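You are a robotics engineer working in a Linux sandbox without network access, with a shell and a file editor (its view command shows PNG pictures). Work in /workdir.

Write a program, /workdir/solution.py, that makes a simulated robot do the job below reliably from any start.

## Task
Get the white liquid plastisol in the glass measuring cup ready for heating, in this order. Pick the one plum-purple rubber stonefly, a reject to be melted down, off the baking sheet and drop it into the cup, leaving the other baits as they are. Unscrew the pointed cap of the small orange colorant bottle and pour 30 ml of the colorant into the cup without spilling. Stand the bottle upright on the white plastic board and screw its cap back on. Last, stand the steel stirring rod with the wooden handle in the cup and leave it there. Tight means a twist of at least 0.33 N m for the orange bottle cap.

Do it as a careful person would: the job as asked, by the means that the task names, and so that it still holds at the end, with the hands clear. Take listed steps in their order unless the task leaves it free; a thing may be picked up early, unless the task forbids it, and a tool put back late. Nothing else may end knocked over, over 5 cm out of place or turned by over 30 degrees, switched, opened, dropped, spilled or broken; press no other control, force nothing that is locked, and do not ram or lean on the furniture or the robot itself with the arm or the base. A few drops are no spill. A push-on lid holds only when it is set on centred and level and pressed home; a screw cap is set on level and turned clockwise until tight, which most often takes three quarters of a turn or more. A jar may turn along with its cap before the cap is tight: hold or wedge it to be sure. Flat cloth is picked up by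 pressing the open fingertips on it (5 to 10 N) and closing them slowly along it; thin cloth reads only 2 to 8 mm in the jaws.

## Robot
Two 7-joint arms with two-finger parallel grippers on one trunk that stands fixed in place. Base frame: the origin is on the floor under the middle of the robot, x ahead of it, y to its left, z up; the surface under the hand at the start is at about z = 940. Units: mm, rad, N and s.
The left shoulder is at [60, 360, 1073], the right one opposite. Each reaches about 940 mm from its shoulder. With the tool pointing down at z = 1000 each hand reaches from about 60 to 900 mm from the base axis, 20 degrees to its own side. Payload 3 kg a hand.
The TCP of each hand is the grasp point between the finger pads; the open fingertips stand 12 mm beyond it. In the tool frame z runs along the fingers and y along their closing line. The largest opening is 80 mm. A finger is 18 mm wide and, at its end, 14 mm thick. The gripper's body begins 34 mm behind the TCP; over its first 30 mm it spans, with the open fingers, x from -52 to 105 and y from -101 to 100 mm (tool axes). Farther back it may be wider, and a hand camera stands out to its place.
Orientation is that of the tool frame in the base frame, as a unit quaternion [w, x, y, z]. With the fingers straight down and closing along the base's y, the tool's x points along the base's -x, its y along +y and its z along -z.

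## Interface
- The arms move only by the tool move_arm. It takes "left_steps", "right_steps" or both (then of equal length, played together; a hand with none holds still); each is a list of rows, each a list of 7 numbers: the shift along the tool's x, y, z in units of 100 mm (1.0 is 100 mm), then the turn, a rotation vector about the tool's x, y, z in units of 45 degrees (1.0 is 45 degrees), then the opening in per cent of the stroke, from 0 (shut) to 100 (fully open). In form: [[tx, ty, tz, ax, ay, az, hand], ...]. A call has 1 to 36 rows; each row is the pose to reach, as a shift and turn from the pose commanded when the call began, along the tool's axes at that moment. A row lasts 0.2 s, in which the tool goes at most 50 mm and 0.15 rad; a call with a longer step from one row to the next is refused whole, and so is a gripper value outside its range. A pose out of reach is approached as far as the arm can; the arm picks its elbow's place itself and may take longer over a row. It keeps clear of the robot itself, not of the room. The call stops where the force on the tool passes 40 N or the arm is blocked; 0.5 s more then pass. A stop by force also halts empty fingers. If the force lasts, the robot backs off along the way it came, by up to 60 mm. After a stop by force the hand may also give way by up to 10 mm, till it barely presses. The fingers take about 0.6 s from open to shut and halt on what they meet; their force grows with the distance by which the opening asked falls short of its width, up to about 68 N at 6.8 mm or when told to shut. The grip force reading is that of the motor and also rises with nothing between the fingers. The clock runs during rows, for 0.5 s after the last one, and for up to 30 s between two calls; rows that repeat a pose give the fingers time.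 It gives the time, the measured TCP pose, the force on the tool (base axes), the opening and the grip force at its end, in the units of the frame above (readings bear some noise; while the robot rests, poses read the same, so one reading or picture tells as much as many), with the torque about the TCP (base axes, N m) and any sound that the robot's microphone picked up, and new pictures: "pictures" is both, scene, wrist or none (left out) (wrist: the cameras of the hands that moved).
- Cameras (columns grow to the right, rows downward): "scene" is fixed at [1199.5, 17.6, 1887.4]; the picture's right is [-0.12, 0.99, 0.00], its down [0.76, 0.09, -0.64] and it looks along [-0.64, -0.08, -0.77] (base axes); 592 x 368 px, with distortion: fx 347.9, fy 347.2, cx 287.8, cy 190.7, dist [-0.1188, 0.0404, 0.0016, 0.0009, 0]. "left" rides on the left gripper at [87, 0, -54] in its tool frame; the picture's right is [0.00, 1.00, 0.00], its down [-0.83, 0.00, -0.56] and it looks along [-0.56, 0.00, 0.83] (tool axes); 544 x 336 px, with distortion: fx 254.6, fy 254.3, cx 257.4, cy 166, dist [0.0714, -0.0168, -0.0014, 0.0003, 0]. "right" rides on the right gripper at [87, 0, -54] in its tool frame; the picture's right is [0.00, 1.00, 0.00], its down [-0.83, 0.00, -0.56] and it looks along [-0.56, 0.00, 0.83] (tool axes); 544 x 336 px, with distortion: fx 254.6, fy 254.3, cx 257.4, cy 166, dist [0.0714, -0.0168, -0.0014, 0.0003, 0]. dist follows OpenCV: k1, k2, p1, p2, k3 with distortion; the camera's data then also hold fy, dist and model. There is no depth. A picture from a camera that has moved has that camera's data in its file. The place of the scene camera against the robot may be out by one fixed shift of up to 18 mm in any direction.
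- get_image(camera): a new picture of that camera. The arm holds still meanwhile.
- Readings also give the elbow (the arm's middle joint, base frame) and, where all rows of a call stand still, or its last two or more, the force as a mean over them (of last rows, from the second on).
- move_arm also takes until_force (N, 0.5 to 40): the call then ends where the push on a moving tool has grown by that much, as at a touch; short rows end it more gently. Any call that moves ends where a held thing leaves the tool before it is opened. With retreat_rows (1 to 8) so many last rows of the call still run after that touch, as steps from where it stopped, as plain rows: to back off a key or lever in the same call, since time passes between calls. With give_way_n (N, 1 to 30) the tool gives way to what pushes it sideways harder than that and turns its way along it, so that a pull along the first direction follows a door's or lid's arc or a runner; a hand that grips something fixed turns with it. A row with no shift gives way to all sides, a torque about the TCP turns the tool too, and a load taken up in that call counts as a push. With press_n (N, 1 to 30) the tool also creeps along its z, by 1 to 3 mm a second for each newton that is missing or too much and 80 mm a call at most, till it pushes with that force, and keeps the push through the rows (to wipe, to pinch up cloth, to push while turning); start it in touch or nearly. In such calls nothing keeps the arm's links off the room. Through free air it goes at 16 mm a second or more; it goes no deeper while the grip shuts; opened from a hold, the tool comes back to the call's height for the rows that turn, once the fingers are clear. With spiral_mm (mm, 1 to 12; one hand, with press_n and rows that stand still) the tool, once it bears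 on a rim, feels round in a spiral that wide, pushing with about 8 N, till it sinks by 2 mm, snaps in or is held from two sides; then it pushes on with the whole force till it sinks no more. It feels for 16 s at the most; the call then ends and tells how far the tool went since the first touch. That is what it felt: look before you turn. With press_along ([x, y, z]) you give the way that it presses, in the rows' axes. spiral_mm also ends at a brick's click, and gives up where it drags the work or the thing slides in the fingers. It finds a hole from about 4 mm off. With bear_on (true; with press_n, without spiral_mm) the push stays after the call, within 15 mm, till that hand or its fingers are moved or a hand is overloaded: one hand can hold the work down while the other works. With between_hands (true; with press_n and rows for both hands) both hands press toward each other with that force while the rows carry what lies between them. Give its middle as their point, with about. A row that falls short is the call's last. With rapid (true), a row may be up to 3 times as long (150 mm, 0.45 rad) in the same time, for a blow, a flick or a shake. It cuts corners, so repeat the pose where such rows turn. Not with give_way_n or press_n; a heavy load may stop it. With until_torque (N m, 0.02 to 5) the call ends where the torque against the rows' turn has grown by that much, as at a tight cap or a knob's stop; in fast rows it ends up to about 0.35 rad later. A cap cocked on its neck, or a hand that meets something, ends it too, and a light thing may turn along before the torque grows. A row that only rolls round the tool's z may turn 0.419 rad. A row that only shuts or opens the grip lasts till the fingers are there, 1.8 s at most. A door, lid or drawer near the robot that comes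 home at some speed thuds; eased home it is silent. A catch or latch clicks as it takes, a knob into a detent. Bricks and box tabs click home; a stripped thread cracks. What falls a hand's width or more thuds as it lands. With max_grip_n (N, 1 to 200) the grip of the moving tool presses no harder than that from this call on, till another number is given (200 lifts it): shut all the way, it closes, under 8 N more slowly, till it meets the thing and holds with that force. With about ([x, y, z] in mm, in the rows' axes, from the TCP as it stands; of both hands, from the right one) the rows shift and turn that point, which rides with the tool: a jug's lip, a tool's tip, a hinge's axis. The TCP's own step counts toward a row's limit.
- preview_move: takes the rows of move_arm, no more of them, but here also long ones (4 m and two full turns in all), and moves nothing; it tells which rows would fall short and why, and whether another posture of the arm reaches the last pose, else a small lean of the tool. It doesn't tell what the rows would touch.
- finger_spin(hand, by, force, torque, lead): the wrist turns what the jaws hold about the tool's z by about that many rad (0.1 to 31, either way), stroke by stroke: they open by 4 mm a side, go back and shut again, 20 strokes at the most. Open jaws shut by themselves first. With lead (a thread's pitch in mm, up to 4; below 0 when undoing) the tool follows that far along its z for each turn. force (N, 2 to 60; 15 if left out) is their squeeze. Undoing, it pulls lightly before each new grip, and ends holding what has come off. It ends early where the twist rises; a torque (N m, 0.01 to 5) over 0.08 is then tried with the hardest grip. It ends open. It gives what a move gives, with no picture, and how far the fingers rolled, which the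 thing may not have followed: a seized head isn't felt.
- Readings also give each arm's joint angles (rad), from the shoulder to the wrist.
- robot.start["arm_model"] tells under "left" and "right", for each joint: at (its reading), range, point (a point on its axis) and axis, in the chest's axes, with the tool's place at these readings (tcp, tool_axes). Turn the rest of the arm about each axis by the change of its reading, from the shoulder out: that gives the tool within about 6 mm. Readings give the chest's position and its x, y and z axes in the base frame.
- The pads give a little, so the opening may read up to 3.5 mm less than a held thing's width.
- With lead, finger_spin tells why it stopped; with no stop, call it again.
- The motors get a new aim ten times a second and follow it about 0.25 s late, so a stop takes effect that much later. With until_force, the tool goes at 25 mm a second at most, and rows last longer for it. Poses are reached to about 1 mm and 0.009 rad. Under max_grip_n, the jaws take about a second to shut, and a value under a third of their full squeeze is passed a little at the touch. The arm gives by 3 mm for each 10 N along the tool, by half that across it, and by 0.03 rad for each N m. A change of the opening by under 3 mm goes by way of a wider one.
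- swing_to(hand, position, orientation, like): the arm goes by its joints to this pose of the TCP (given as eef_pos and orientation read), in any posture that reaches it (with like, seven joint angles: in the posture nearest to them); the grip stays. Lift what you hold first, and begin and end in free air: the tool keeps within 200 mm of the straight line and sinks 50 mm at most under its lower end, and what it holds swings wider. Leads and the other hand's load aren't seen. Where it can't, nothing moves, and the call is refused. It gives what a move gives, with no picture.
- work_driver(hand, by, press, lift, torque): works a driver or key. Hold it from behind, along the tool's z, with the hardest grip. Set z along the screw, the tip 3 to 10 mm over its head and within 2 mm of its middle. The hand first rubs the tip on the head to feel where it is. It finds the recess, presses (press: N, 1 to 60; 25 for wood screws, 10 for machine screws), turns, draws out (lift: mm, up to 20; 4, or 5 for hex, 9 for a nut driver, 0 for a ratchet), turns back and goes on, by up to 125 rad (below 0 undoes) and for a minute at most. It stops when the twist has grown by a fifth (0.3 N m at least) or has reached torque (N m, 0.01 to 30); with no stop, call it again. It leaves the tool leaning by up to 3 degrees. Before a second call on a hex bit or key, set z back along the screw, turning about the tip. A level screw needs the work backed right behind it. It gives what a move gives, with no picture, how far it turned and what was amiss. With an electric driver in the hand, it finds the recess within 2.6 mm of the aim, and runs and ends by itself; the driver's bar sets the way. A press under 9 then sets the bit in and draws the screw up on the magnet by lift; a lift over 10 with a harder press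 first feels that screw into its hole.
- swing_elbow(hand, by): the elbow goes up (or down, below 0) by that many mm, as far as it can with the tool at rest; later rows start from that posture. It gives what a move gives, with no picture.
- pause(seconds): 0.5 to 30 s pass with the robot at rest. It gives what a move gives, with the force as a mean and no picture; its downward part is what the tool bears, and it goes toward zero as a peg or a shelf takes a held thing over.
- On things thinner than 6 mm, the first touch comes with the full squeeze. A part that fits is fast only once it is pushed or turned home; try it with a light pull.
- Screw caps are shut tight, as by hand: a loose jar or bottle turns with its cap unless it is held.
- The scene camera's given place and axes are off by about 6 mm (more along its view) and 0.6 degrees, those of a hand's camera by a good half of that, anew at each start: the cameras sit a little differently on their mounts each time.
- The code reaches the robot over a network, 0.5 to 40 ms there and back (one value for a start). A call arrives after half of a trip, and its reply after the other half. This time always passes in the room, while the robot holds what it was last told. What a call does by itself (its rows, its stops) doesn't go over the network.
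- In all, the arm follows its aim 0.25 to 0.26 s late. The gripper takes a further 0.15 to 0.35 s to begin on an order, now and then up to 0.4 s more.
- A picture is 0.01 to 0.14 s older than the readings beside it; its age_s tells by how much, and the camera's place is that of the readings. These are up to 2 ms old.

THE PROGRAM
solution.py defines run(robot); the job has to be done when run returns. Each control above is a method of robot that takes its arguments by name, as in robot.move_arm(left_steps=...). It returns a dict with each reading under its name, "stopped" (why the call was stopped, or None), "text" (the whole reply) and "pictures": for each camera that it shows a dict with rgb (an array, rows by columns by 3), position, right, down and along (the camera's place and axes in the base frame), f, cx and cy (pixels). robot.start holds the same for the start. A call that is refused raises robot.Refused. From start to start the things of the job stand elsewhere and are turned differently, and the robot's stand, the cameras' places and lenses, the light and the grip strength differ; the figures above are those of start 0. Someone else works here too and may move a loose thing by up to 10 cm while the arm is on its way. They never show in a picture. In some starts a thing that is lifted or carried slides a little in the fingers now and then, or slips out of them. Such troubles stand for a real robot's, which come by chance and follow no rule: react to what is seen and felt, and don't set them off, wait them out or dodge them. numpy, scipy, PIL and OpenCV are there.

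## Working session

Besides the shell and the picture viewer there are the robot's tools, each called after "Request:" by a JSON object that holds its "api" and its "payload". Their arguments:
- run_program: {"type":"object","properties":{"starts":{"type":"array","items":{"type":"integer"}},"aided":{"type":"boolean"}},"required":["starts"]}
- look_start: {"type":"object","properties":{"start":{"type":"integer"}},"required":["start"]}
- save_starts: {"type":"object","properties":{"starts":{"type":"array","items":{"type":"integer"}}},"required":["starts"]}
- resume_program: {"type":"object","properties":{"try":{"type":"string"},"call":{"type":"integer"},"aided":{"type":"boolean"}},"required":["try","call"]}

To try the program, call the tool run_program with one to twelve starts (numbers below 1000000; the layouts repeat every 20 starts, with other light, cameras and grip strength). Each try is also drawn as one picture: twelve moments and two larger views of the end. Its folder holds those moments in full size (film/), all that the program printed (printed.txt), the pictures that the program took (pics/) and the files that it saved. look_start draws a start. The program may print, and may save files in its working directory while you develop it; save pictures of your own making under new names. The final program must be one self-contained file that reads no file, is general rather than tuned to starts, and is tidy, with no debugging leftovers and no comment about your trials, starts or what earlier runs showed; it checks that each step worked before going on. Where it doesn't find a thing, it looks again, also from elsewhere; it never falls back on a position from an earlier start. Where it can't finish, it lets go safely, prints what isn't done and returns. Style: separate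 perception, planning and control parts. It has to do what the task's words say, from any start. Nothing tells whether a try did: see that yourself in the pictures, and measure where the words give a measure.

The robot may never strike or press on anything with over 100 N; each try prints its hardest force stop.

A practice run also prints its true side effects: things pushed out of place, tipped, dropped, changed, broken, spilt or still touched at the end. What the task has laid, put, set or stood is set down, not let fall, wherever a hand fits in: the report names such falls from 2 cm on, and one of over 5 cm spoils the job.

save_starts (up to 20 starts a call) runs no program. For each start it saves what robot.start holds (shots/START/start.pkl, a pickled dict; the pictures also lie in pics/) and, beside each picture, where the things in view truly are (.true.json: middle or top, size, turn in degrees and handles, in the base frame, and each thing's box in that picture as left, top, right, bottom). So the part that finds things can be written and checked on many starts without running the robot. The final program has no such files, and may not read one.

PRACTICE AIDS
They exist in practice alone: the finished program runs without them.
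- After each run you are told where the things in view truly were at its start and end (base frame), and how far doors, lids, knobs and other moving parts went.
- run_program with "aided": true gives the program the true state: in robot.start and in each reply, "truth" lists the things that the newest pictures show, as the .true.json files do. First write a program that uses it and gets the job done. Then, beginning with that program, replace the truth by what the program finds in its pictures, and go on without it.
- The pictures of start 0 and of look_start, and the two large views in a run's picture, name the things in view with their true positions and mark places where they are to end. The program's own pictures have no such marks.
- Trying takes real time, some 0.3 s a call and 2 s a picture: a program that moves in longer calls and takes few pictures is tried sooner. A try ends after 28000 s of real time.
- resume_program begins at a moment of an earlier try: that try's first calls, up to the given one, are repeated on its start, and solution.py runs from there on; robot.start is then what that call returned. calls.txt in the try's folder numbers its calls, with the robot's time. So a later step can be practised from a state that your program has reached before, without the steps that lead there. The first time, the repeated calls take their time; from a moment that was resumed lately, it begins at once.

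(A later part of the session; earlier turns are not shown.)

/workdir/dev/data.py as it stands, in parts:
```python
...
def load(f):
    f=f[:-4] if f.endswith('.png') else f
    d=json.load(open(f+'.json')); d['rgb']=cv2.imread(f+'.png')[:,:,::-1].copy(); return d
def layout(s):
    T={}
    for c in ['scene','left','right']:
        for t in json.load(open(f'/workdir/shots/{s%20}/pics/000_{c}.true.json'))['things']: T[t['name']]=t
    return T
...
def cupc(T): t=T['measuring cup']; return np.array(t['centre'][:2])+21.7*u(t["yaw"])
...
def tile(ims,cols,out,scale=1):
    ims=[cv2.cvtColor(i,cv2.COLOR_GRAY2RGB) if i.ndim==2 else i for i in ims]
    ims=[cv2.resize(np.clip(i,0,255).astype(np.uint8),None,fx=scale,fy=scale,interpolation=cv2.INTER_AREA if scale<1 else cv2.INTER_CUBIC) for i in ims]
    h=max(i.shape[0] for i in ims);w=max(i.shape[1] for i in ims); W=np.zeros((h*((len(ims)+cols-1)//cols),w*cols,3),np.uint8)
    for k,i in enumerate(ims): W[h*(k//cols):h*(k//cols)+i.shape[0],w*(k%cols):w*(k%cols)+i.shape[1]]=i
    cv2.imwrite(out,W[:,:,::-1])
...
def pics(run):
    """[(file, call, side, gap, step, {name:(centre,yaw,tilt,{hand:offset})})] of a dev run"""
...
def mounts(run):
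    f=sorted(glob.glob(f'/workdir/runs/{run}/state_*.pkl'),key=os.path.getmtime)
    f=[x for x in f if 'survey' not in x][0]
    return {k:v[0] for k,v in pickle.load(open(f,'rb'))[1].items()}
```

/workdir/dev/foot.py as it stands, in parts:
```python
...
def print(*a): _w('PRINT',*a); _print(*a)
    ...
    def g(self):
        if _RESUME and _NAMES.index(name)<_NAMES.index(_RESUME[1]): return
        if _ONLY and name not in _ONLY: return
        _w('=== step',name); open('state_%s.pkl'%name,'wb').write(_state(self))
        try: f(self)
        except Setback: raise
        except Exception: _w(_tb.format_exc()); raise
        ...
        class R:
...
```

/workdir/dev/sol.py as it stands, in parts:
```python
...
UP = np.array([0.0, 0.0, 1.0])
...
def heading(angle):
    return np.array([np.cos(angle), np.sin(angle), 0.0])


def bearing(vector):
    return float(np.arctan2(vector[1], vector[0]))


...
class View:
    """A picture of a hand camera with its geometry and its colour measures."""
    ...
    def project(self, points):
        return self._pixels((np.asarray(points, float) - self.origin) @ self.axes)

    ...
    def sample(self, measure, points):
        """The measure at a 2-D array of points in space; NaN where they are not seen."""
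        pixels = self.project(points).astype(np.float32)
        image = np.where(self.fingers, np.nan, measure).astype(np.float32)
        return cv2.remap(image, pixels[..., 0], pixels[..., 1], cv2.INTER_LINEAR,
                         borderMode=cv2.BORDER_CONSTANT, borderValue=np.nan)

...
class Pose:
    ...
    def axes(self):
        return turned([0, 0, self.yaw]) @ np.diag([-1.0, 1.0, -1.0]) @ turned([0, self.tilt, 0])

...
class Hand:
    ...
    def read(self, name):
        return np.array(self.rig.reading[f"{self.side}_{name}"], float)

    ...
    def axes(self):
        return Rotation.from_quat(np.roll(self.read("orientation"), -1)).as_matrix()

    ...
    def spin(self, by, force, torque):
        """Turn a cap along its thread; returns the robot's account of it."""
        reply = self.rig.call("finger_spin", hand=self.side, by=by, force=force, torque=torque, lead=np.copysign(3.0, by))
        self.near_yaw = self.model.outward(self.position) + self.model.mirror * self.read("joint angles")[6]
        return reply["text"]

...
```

```bash
cd /workdir; for d in runs/021_*; do echo "$d $(grep -E 'POURED|\] W |tilt ' $d/log.txt | grep -v Pose | sed 's/\[[0-9]* [0-9]*s [0-9]*\]//; s/W \[.*\]/W/' | tr '\n' ' ') | $(grep -E 'pic left gap 4' $d/log.txt | grep -E ' t(7[0-9]) l' | head -1 | grep -oE 't7[0-9] l\[[^]]*\]') $(tail -1 $d/log.txt | cut -d']' -f1)"; done; grep -hE "mouth|cap set|cap seated|screw |fingers rolled" runs/021_*/log.txt | sed 's/\[[0-9]* [0-9]*s [0-9]*\]//' | grep -v unscrew | cut -c1-120 | sed "s/finger_spin//; s/stopped: the twist at the wrist rose to the torque asked for/T/; s/stopped: it has come off its thread and is still held/OFF/; s/fingers rolled//" | tr -s ' ' | tr '\n' ' ' | sed 's/OFF/\nOFF/g'
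```

```text
runs/021_start104  tilt 15.08  W 1093.33  W 790.0  POURED 102 7 30.92  | t74 l[8.1 0.7 0.4] [209 819s 3273
runs/021_start106  tilt 14.85  W 1080.0  W 855.0  POURED 96 9 22.94  | t75 l[ 6.7  0.5 -2.3] [191 721s 3473
runs/021_start107  tilt 14.61  W 1113.33  W 933.33  POURED 110 1 18.35  | t74 l[ 6.6  0.5 -1.2] [174 683s 2117
runs/021_start109  tilt 15.06  W 1091.67  W 826.67  POURED 110 4 27.01  | t75 l[6.5 0.2 0.3] [170 687s 2395
runs/021_start110  tilt 14.98  W 1085.0  W 856.67  POURED 110 4 23.28  | t76 l[ 5.7 -0.5  0.7] [192 716s 3508
runs/021_start111  tilt 14.94  W 1085.0  W 736.67  POURED 96 16 35.51  | t76 l[ 6.   0.1 -0.6] [213 751s 2019
runs/021_start112  tilt 14.92  W 1081.67  W 930.0  POURED 102 3 15.46  | t75 l[8.6 0.  0.7] [178 678s 2318
runs/021_start113  tilt 15.17  W 1078.33  W 810.0  POURED 96 9 27.35  | t74 l[ 7.4  0.1 -0.1] [178 695s 1750
runs/021_start114  tilt 15.16  W 1098.33  W 766.67  POURED 96 16 33.81  | t75 l[6.3 0.1 0.4] [191 724s 1805
runs/021_start115  tilt 14.99  W 1090.0  W 928.33  POURED 102 3 16.48  | t75 l[ 6.6 -0.4 -1.4] [170 696s 3846
runs/021_start116  tilt 15.13  W 1076.67  W 833.33  POURED 102 7 24.8  | t75 l[ 8.3  0.2 -0. ] [168 669s 2252
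runs/021_start117  tilt 15.01  W 1103.33  W 935.0  POURED 110 1 17.16  | t75 l[ 7.  -0.4 -1.1] [166 683s 2447
 ! [': -7.854', 'strokes: 4', '
OFF']  mouth [ -4.85 -4.05 138.4 ]  cap set [ 0.15 -0.35 137.6 ]  cap seated [ 0.45 3.45 132.7 ]  ! [': 4.8', 'strokes: 4', 'T']  screw [ -0.45 0.45 130.9 ] 37.0  ! [': -7.854', 'strokes: 4', '
OFF']  mouth [ -4.54 -2.89 138.5 ]  cap set [ 0.16 0.21 138.3 ]  cap seated [ -2.54 -4.69 133.9 ]  ! [': 4.625', 'strokes: 4', 'T']  screw [ 0.56 -1.49 130.8 ] 37.0  ! [': -7.854', 'strokes: 4', '
OFF']  mouth [ -3.69 -2.69 138.2 ]  cap set [ 0.11 -0.59 137.8 ]  cap seated [ -1.99 0.11 133.1 ]  ! [': 4.8', 'strokes: 4', 'T']  screw [ -1.39 0.21 130.7 ] 37.1  ! [': -7.854', 'strokes: 4', '
OFF']  mouth [ -3.78 -5.31 138.5 ]  cap set [ -0.18 -0.31 138.4 ]  cap seated [ 2.42 3.09 133.7 ]  ! [': 4.8', 'strokes: 4', 'T']  screw [ -0.88 0.49 131.8 ] 36.9  ! [': -4.887', 'strokes: 3', '
OFF']  mouth [ -5.34 -3.71 140. ]  cap set [ 0.16 -0.31 134.9 ]  ! [': 4.643', 'strokes: 5', 'T']  screw [ 0.06 -0.61 133.7 ] 56.8  ! [': -7.679', 'strokes: 3', '
OFF']  mouth [ -4.38 -3.29 138.6 ]  cap set [ -1.18 0.61 133.9 ]  ! [': 4.171', 'strokes: 5', 'T']  screw [ -1.08 -0.09 131.5 ] 37.1  ! [': -6.981', 'strokes: 3', '
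OFF']  mouth [ -0.13 -5.29 138.3 ]  cap set [ 0.77 -0.49 131.8 ]  ! [': 4.608', 'strokes: 4', 'T']  screw [ 0.57 -0.09 130.8 ] 37.0  ! [': -7.854', 'strokes: 4', '
OFF']  mouth [ -4.14 -3.98 138.5 ]  cap set [ -0.44 -0.08 132.8 ]  ! [': 4.8', 'strokes: 4', 'T']  screw [ -0.24 -0.48 131.8 ] 37.1  ! [': -4.712', 'strokes: 3', '
OFF']  mouth [ -4.48 -4.61 139.9 ]  cap set [ 0.62 0.59 139.8 ]  cap seated [ -4.08 0.99 135.4 ]  ! [': 4.817', 'strokes: 4', 'T']  screw [ -4.18 0.59 131.6 ] 37.1  ! [': -7.854', 'strokes: 4', '
OFF']  mouth [ -5.27 -3.94 138.1 ]  cap set [ -0.17 -0.34 133.3 ]  ! [': 4.346', 'strokes: 5', 'T']  screw [ -0.07 -1.34 130.7 ] 36.7  ! [': -7.854', 'strokes: 4', '
OFF']  mouth [ -4.96 -3.04 138.5 ]  cap set [ -0.06 0.06 131.2 ]  ! [': 4.835', 'strokes: 4', 'T']  screw [ 0.34 0.56 131. ] 36.7  ! [': -7.854', 'strokes: 4', '
OFF']  mouth [ -3.17 -4.15 138.4 ]  cap set [ -0.27 -0.25 137.5 ]  cap seated [ 0.53 3.35 132.9 ]  ! [': 4.8', 'strokes: 4', 'T']  screw [ -0.77 0.85 130.6 ] 37.1 
```

```bash
cd /workdir && cat > dev/k11.py <<'EOF'
import sys; sys.path.insert(0,'/workdir/dev')
import sol,numpy as np,time
from sol import *
from data import *
np.set_printoptions(precision=2,suppress=True)
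sol.DEBUG=lambda *a:0
ims=[];rows=[]
for d in sorted(glob.glob('/workdir/runs/021_*')):
    run=os.path.basename(d); M=mounts(run); L=open(d+'/log.txt').read()
    W=[float(x) for x in re.findall(r'\] W \[.*\] ([\d.]+)',L)]
    P=[p for p in pics(run) if p[4]=='pour'][1:3]
    c=np.r_[cupc(layout(int(run[9:]))),940]
    out=[]
    for f,n,side,gap,step,T in P:
        v=View(load(f),gap,M[side]); ims.append(load(f)['rgb'][:130,170:350])
        # edge of liquid on plane z=977, upper half
        px=v.project(c+37*UP); up=v.axes[:,1]*-1; a0=bearing(up)
        A=a0+np.radians(np.arange(-85,86,3.)); R=np.arange(34,52,0.1)
        G=c+37*UP+R[None,:,None]*np.array([heading(a) for a in A])[:,None]
        S=v.sample(np.log(v.rgb[...,1]+5),G); g=-ndimage.gaussian_filter1d(np.nan_to_num(S,nan=5),5,axis=1,order=1)
        r=R[g.argmax(1)]; ok=np.isfinite(S).all(1)&(g.max(1)>0.003)
        X=np.c_[np.ones(len(A)),np.cos(A),np.sin(A)][ok]
        fit=least_squares(lambda p:X@p-r[ok],[42,0,0],loss='cauchy',f_scale=0.2)
        out.append((fit.x,r,v.origin[2]-977,ok))
    ok=out[0][3]&out[1][3]; dr=(out[1][1]-out[0][1]); side=np.abs(np.arange(-85,86,3.))>55
    print(run,'g %.1f'%((1089.7-W[1])/9.81),out[0][0],out[1][0],'H %.0f'%out[0][2],'dr side %.2f'%np.median(dr[ok&side]))
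tile(ims,6,'/workdir/dev/o.png',1.4)
EOF
python3 dev/k11.py
```

```text
021_start104 g 30.6 [43.46  1.02 -0.58] [45.38  1.3  -0.16] H 205 dr side 0.65
021_start106 g 23.9 [43.43  2.51  2.73] [44.89  2.46  2.63] H 208 dr side 1.50
021_start107 g 15.9 [43.25  0.6  -1.24] [44.24  0.41 -1.6 ] H 204 dr side 1.10
021_start109 g 26.8 [43.29 -0.17  0.52] [44.73 -0.28  0.57] H 215 dr side 1.45
021_start110 g 23.8 [43.75 -1.52 -0.88] [45.18 -1.17 -0.86] H 211 dr side 1.10
021_start111 g 36.0 [42.93  2.61  2.36] [44.71  2.53  2.59] H 206 dr side 1.70
021_start112 g 16.3 [43.64 -0.7   0.52] [44.41 -1.05  0.68] H 216 dr side 0.80
021_start113 g 28.5 [43.6  -0.23  0.69] [45.16 -0.37  0.8 ] H 205 dr side 1.25
021_start114 g 32.9 [42.91 -0.42 -1.96] [45.09  0.05 -1.28] H 206 dr side 1.75
021_start115 g 16.4 [43.41  0.82  1.66] [44.5   1.07  2.18] H 215 dr side 0.85
021_start116 g 26.1 [43.47  2.25  1.43] [45.26  2.54  1.85] H 208 dr side 1.50
021_start117 g 15.8 [43.23  1.02  1.75] [44.22  0.34  1.24] H 205 dr side 1.30
```

View /workdir/dev/o.png

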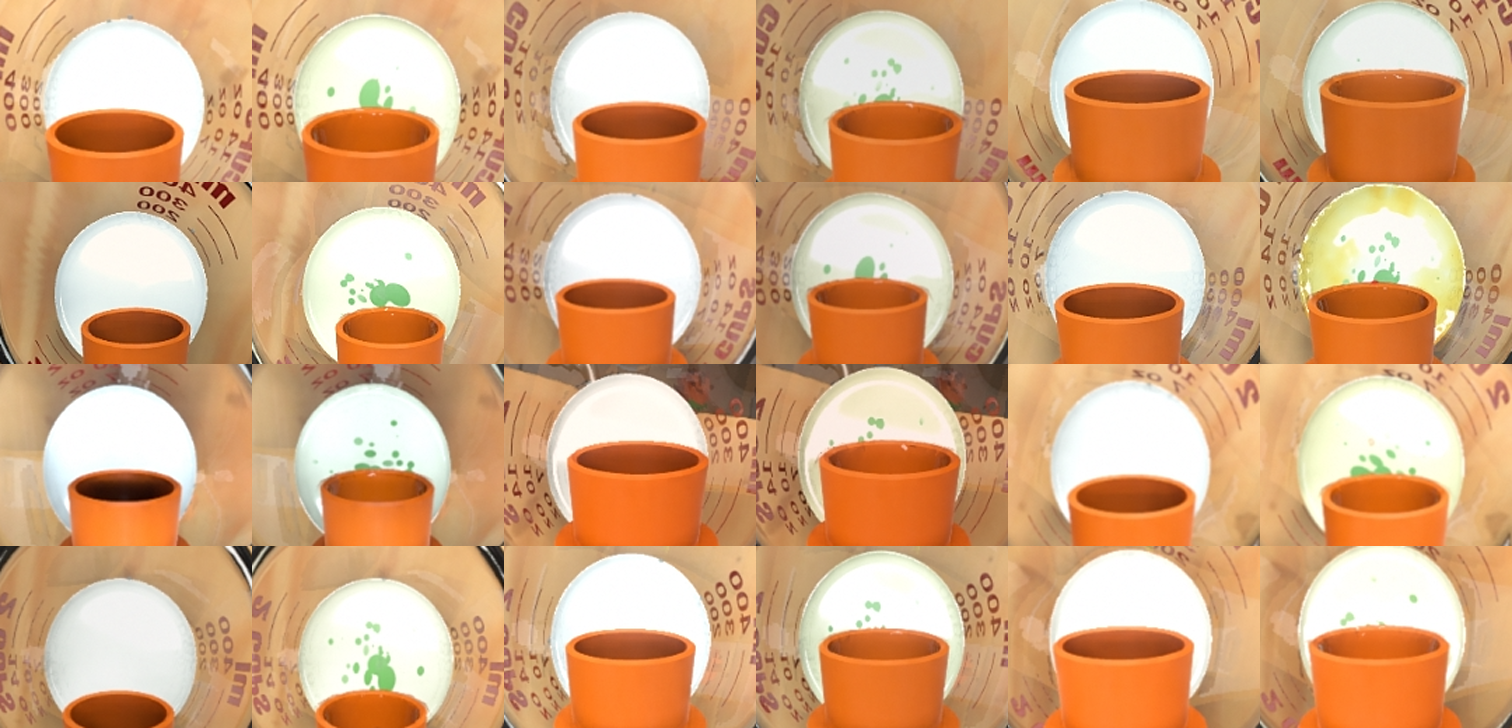

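```bash
cd /workdir && ls && wc -l src/* && cat src/p0_head.py && cat dev/conf.py && cat dev/foot.py && cat dev/build.py
```

```text
dev
dump.py
pics
runs
shots
solution.py
src
start0
   59 src/p0_head.py
  437 src/p1_see.py
  292 src/p2_plan.py
  159 src/p3_hand.py
  445 src/p4_job.py
 1392 total
"""Get the plastisol in the measuring cup ready for heating.

The plum stonefly is dropped into the cup, 30 ml of colorant are poured in, the bottle is stood
on the board and capped, and the stirring rod is stood in the cup. Units: mm, rad, N and s.
"""
from dataclasses import dataclass
from itertools import combinations, product

import cv2
import numpy as np
from scipy import ndimage
from scipy.optimize import least_squares
from scipy.spatial.transform import Rotation

# Sizes of the things; heights are given above what they stand on.
TABLE_Z = 940.0
CUP_HEIGHT, CUP_RIM_RADIUS, CUP_FLOOR = 116.0, 53.0, 4.0
LIQUID_HEIGHT, LIQUID_RADIUS = 37.0, 41.5
TUB_HEIGHT, TUB_RADIUS = 65.0, 57.0
BOARD_HEIGHT, BOARD_WIDTH = 11.0, 225.0
SHEET_RIM, FLY_HEIGHT = 25.0, 8.0
ROD_STEEL, ROD_HANDLE, ROD_AXIS_HEIGHT = 150.0, 72.0, 8.0
BOTTLE_RADIUS, MOUTH_HEIGHT, MOUTH_RADIUS, BOTTLE_HEIGHT = 22.0, 126.0, 9.2, 161.0
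BODY_OUTLINE = [(20.5, 0), (22, 3), (22, 96), (21.2, 99), (17.6, 103.5), (10.9, 111), (9.2, 113.2), (12.3, 113.6),
                (12.3, 114.7), (9.2, 115.1)]
NECK_OUTLINE = [(MOUTH_RADIUS, MOUTH_HEIGHT)]
CAP_OUTLINE = [(11.8, 118.5), (11.8, 128.3), (11, 129), (5, 129), (1.3, BOTTLE_HEIGHT)]

CAMERA_IN_TOOL = np.array([87.0, 0.0, -54.0])
CAMERA_AXES_IN_TOOL = np.array([[0.0, -0.83, -0.56], [1.0, 0.0, 0.0], [0.0, -0.56, 0.83]])
UP = np.array([0.0, 0.0, 1.0])
deg = np.radians


def heading(angle):
    return np.array([np.cos(angle), np.sin(angle), 0.0])


def bearing(vector):
    return float(np.arctan2(vector[1], vector[0]))


def wrap(angle):
    return (angle + np.pi) % (2 * np.pi) - np.pi


def at_height(point, z):
    return np.array([point[0], point[1], z], float)


def apart(a, b):
    """Distance of two points as seen from above."""
    return float(np.hypot(a[0] - b[0], a[1] - b[1]))


def turned(rotation_vector):
    return Rotation.from_rotvec(rotation_vector).as_matrix()


_NW=6
def _layout(job):
    import json
    c=np.array([t for t in job.rig.robot.start['truth'] if t['name']=='measuring cup'][0]['centre'])
    def cc(s):
        for cam in ('scene','left','right'):
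            for t in json.load(open('/workdir/shots/%d/pics/000_%s.true.json'%(s,cam)))['things']:
                if t['name']=='measuring cup': return np.array(t['centre'])
    return int(np.argmin([np.linalg.norm(cc(s)-c) for s in range(20)]))
def POUR(job,hand,tipped):
    try: k=[6,11,12,4,7,9,13,14,15,16,17,10].index(_layout(job))%6
    except Exception: k=0
    peak,hold=[(96,9),(96,16),(102,3),(102,7),(110,1),(110,4)][k]
    def w():
        ws=[hand.weigh(30) for _ in range(_NW)]; NOTE('W',np.array(ws)*1000,np.mean(ws)*1000); return np.mean(ws)
    def pour(peak,hold):
        n=int(np.ceil((peak-75)/7)); up=list(np.linspace(75,peak,n+1)[1:])
        ang=up+[peak]*hold+up[::-1][1:]+[75,75]
        NOTE('stop',hand.play([tipped(a) for a in ang]),np.degrees(hand.pose.tilt))
    NOTE('tilt',np.degrees(hand.pose.tilt)); w0=w(); pour(peak,hold); hand.look(); w1=w(); NOTE('POURED',peak,hold,(w0-w1)/9.81*1000)

# ---------------- dev footer ----------------
import time as _time, pickle as _pickle, json as _json, sys as _sys, traceback as _tb
np.set_printoptions(precision=2,suppress=True,linewidth=200)
_LOG=open('log.txt','w'); _S={'n':0,'t0':_time.time(),'clock':0}
_print=print
def _w(*a): _print('[%d %.0fs %.0f]'%(_S['n'],_S['clock'],_time.time()-_S['t0']),*a,file=_LOG,flush=True)
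def print(*a): _w('PRINT',*a); _print(*a)
def NOTE(*a): _w(*[round(x,2) if isinstance(x,float) else x for x in a])
def DEBUG(*a):
    if not hasattr(a[0],'rgb'): _w('   dbg',*a)
_SHORT={'plum stonefly':'fly','orange colorant bottle':'bottle','orange bottle cap':'cap','stirring rod':'rod','measuring cup':'cup'}
_call=Rig.call
def _logged(self,control,**k):
    r=_call(self,control,**k); _S['n']+=1; _S['clock']=r.get('clock',_S['clock'])
    extra=[l for l in r['text'].split('\n') if l and not l.startswith(('left_','right_','chest','clock','left joints','right joints','stops so far','hardest press'))]
    if extra and control!='get_image': _w('  !',control,[e[:150] for e in extra])
    if abs(r.get('left_elbow',[0,0])[1])>480: _w('  elbow',control,r['left_elbow'])
    if control=='get_image':
        side=k['camera']; out=[]
        for t in r.get('truth',[]):
            if t['name'] in _SHORT:
                c=np.array(t['centre']); s='%s %s y%d t%d'%(_SHORT[t['name']],c.astype(int),t['yaw'],t['tilt'])
                for h in ('left','right'):
                    p=np.array(self.reading[h+'_eef_pos']); R=Rotation.from_quat(np.roll(self.reading[h+'_orientation'],-1)).as_matrix()
                    if np.linalg.norm(c-p)<110 and t['name']!='measuring cup': s+=' %s%s'%(h[0],((c-p)@R).round(1))
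                out.append(s)
        _w('  pic',side,'gap',self.reading[side+'_finger_gap'],' | '.join(out))
    return r
Rig.call=_logged
def POUR(job,hand,tipped): pass
def _state(job):
    d={k:v for k,v in job.__dict__.items() if k not in('rig','left','right')}
    return _pickle.dumps((_plain(d),{h.side:(h.mount_error,h.opening,h.near_yaw) for h in (job.left,job.right)},{k:v for k,v in job.rig.reading.items() if k not in('pictures','truth')},_S['n']))
def _plain(x):
    if isinstance(x,dict): return {k:_plain(v) for k,v in x.items() if k!='survey_views'}
    if hasattr(x,'__dataclass_fields__'): return ('__dc',type(x).__name__,_plain(x.__dict__))
    return x
def _unplain(x):
    if isinstance(x,dict): return {k:_unplain(v) for k,v in x.items()}
    if isinstance(x,tuple) and len(x)==3 and isinstance(x[0],str) and x[0]=='__dc': return globals()[x[1]](**_unplain(x[2]))
    return x
_NAMES=['survey','drop_fly','open_bottle','pour','stand_bottle','close_bottle','stand_rod']
_RESUME=None; _ONLY=None
exec(open('/workdir/dev/conf.py').read())
def _wrap(name):
    f=getattr(Job,name)
    def g(self):
        if _RESUME and _NAMES.index(name)<_NAMES.index(_RESUME[1]): return
        if _ONLY and name not in _ONLY: return
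        _w('=== step',name); open('state_%s.pkl'%name,'wb').write(_state(self))
        try: f(self)
        except Setback: raise
        except Exception: _w(_tb.format_exc()); raise
    setattr(Job,name,g)
for _n in _NAMES: _wrap(_n)
if _RESUME:
    _init=Job.__init__
    def _resumed(self,robot):
        d,hands,reading,n=_pickle.load(open('/workdir/runs/%s/state_%s.pkl'%_RESUME,'rb'))
        class R:
            start={**reading,**robot.start}; Refused=robot.Refused
            def __getattr__(s,k): return getattr(robot,k)
        _init(self,R()); self.__dict__.update(_unplain(d)); _S['n']=n
        for h in (self.left,self.right): h.mount_error,h.opening,h.near_yaw=hands[h.side]
    Job.__init__=_resumed
import glob,sys
src=''.join(open(f).read() for f in sorted(glob.glob('/workdir/src/p[0-9]_*.py')))
open('/workdir/dev/sol.py','w').write(src)
if len(sys.argv)>1:
    open('/workdir/solution.py','w').write(src+(open(sys.argv[1]).read() if sys.argv[1]!='clean' else ''))
```

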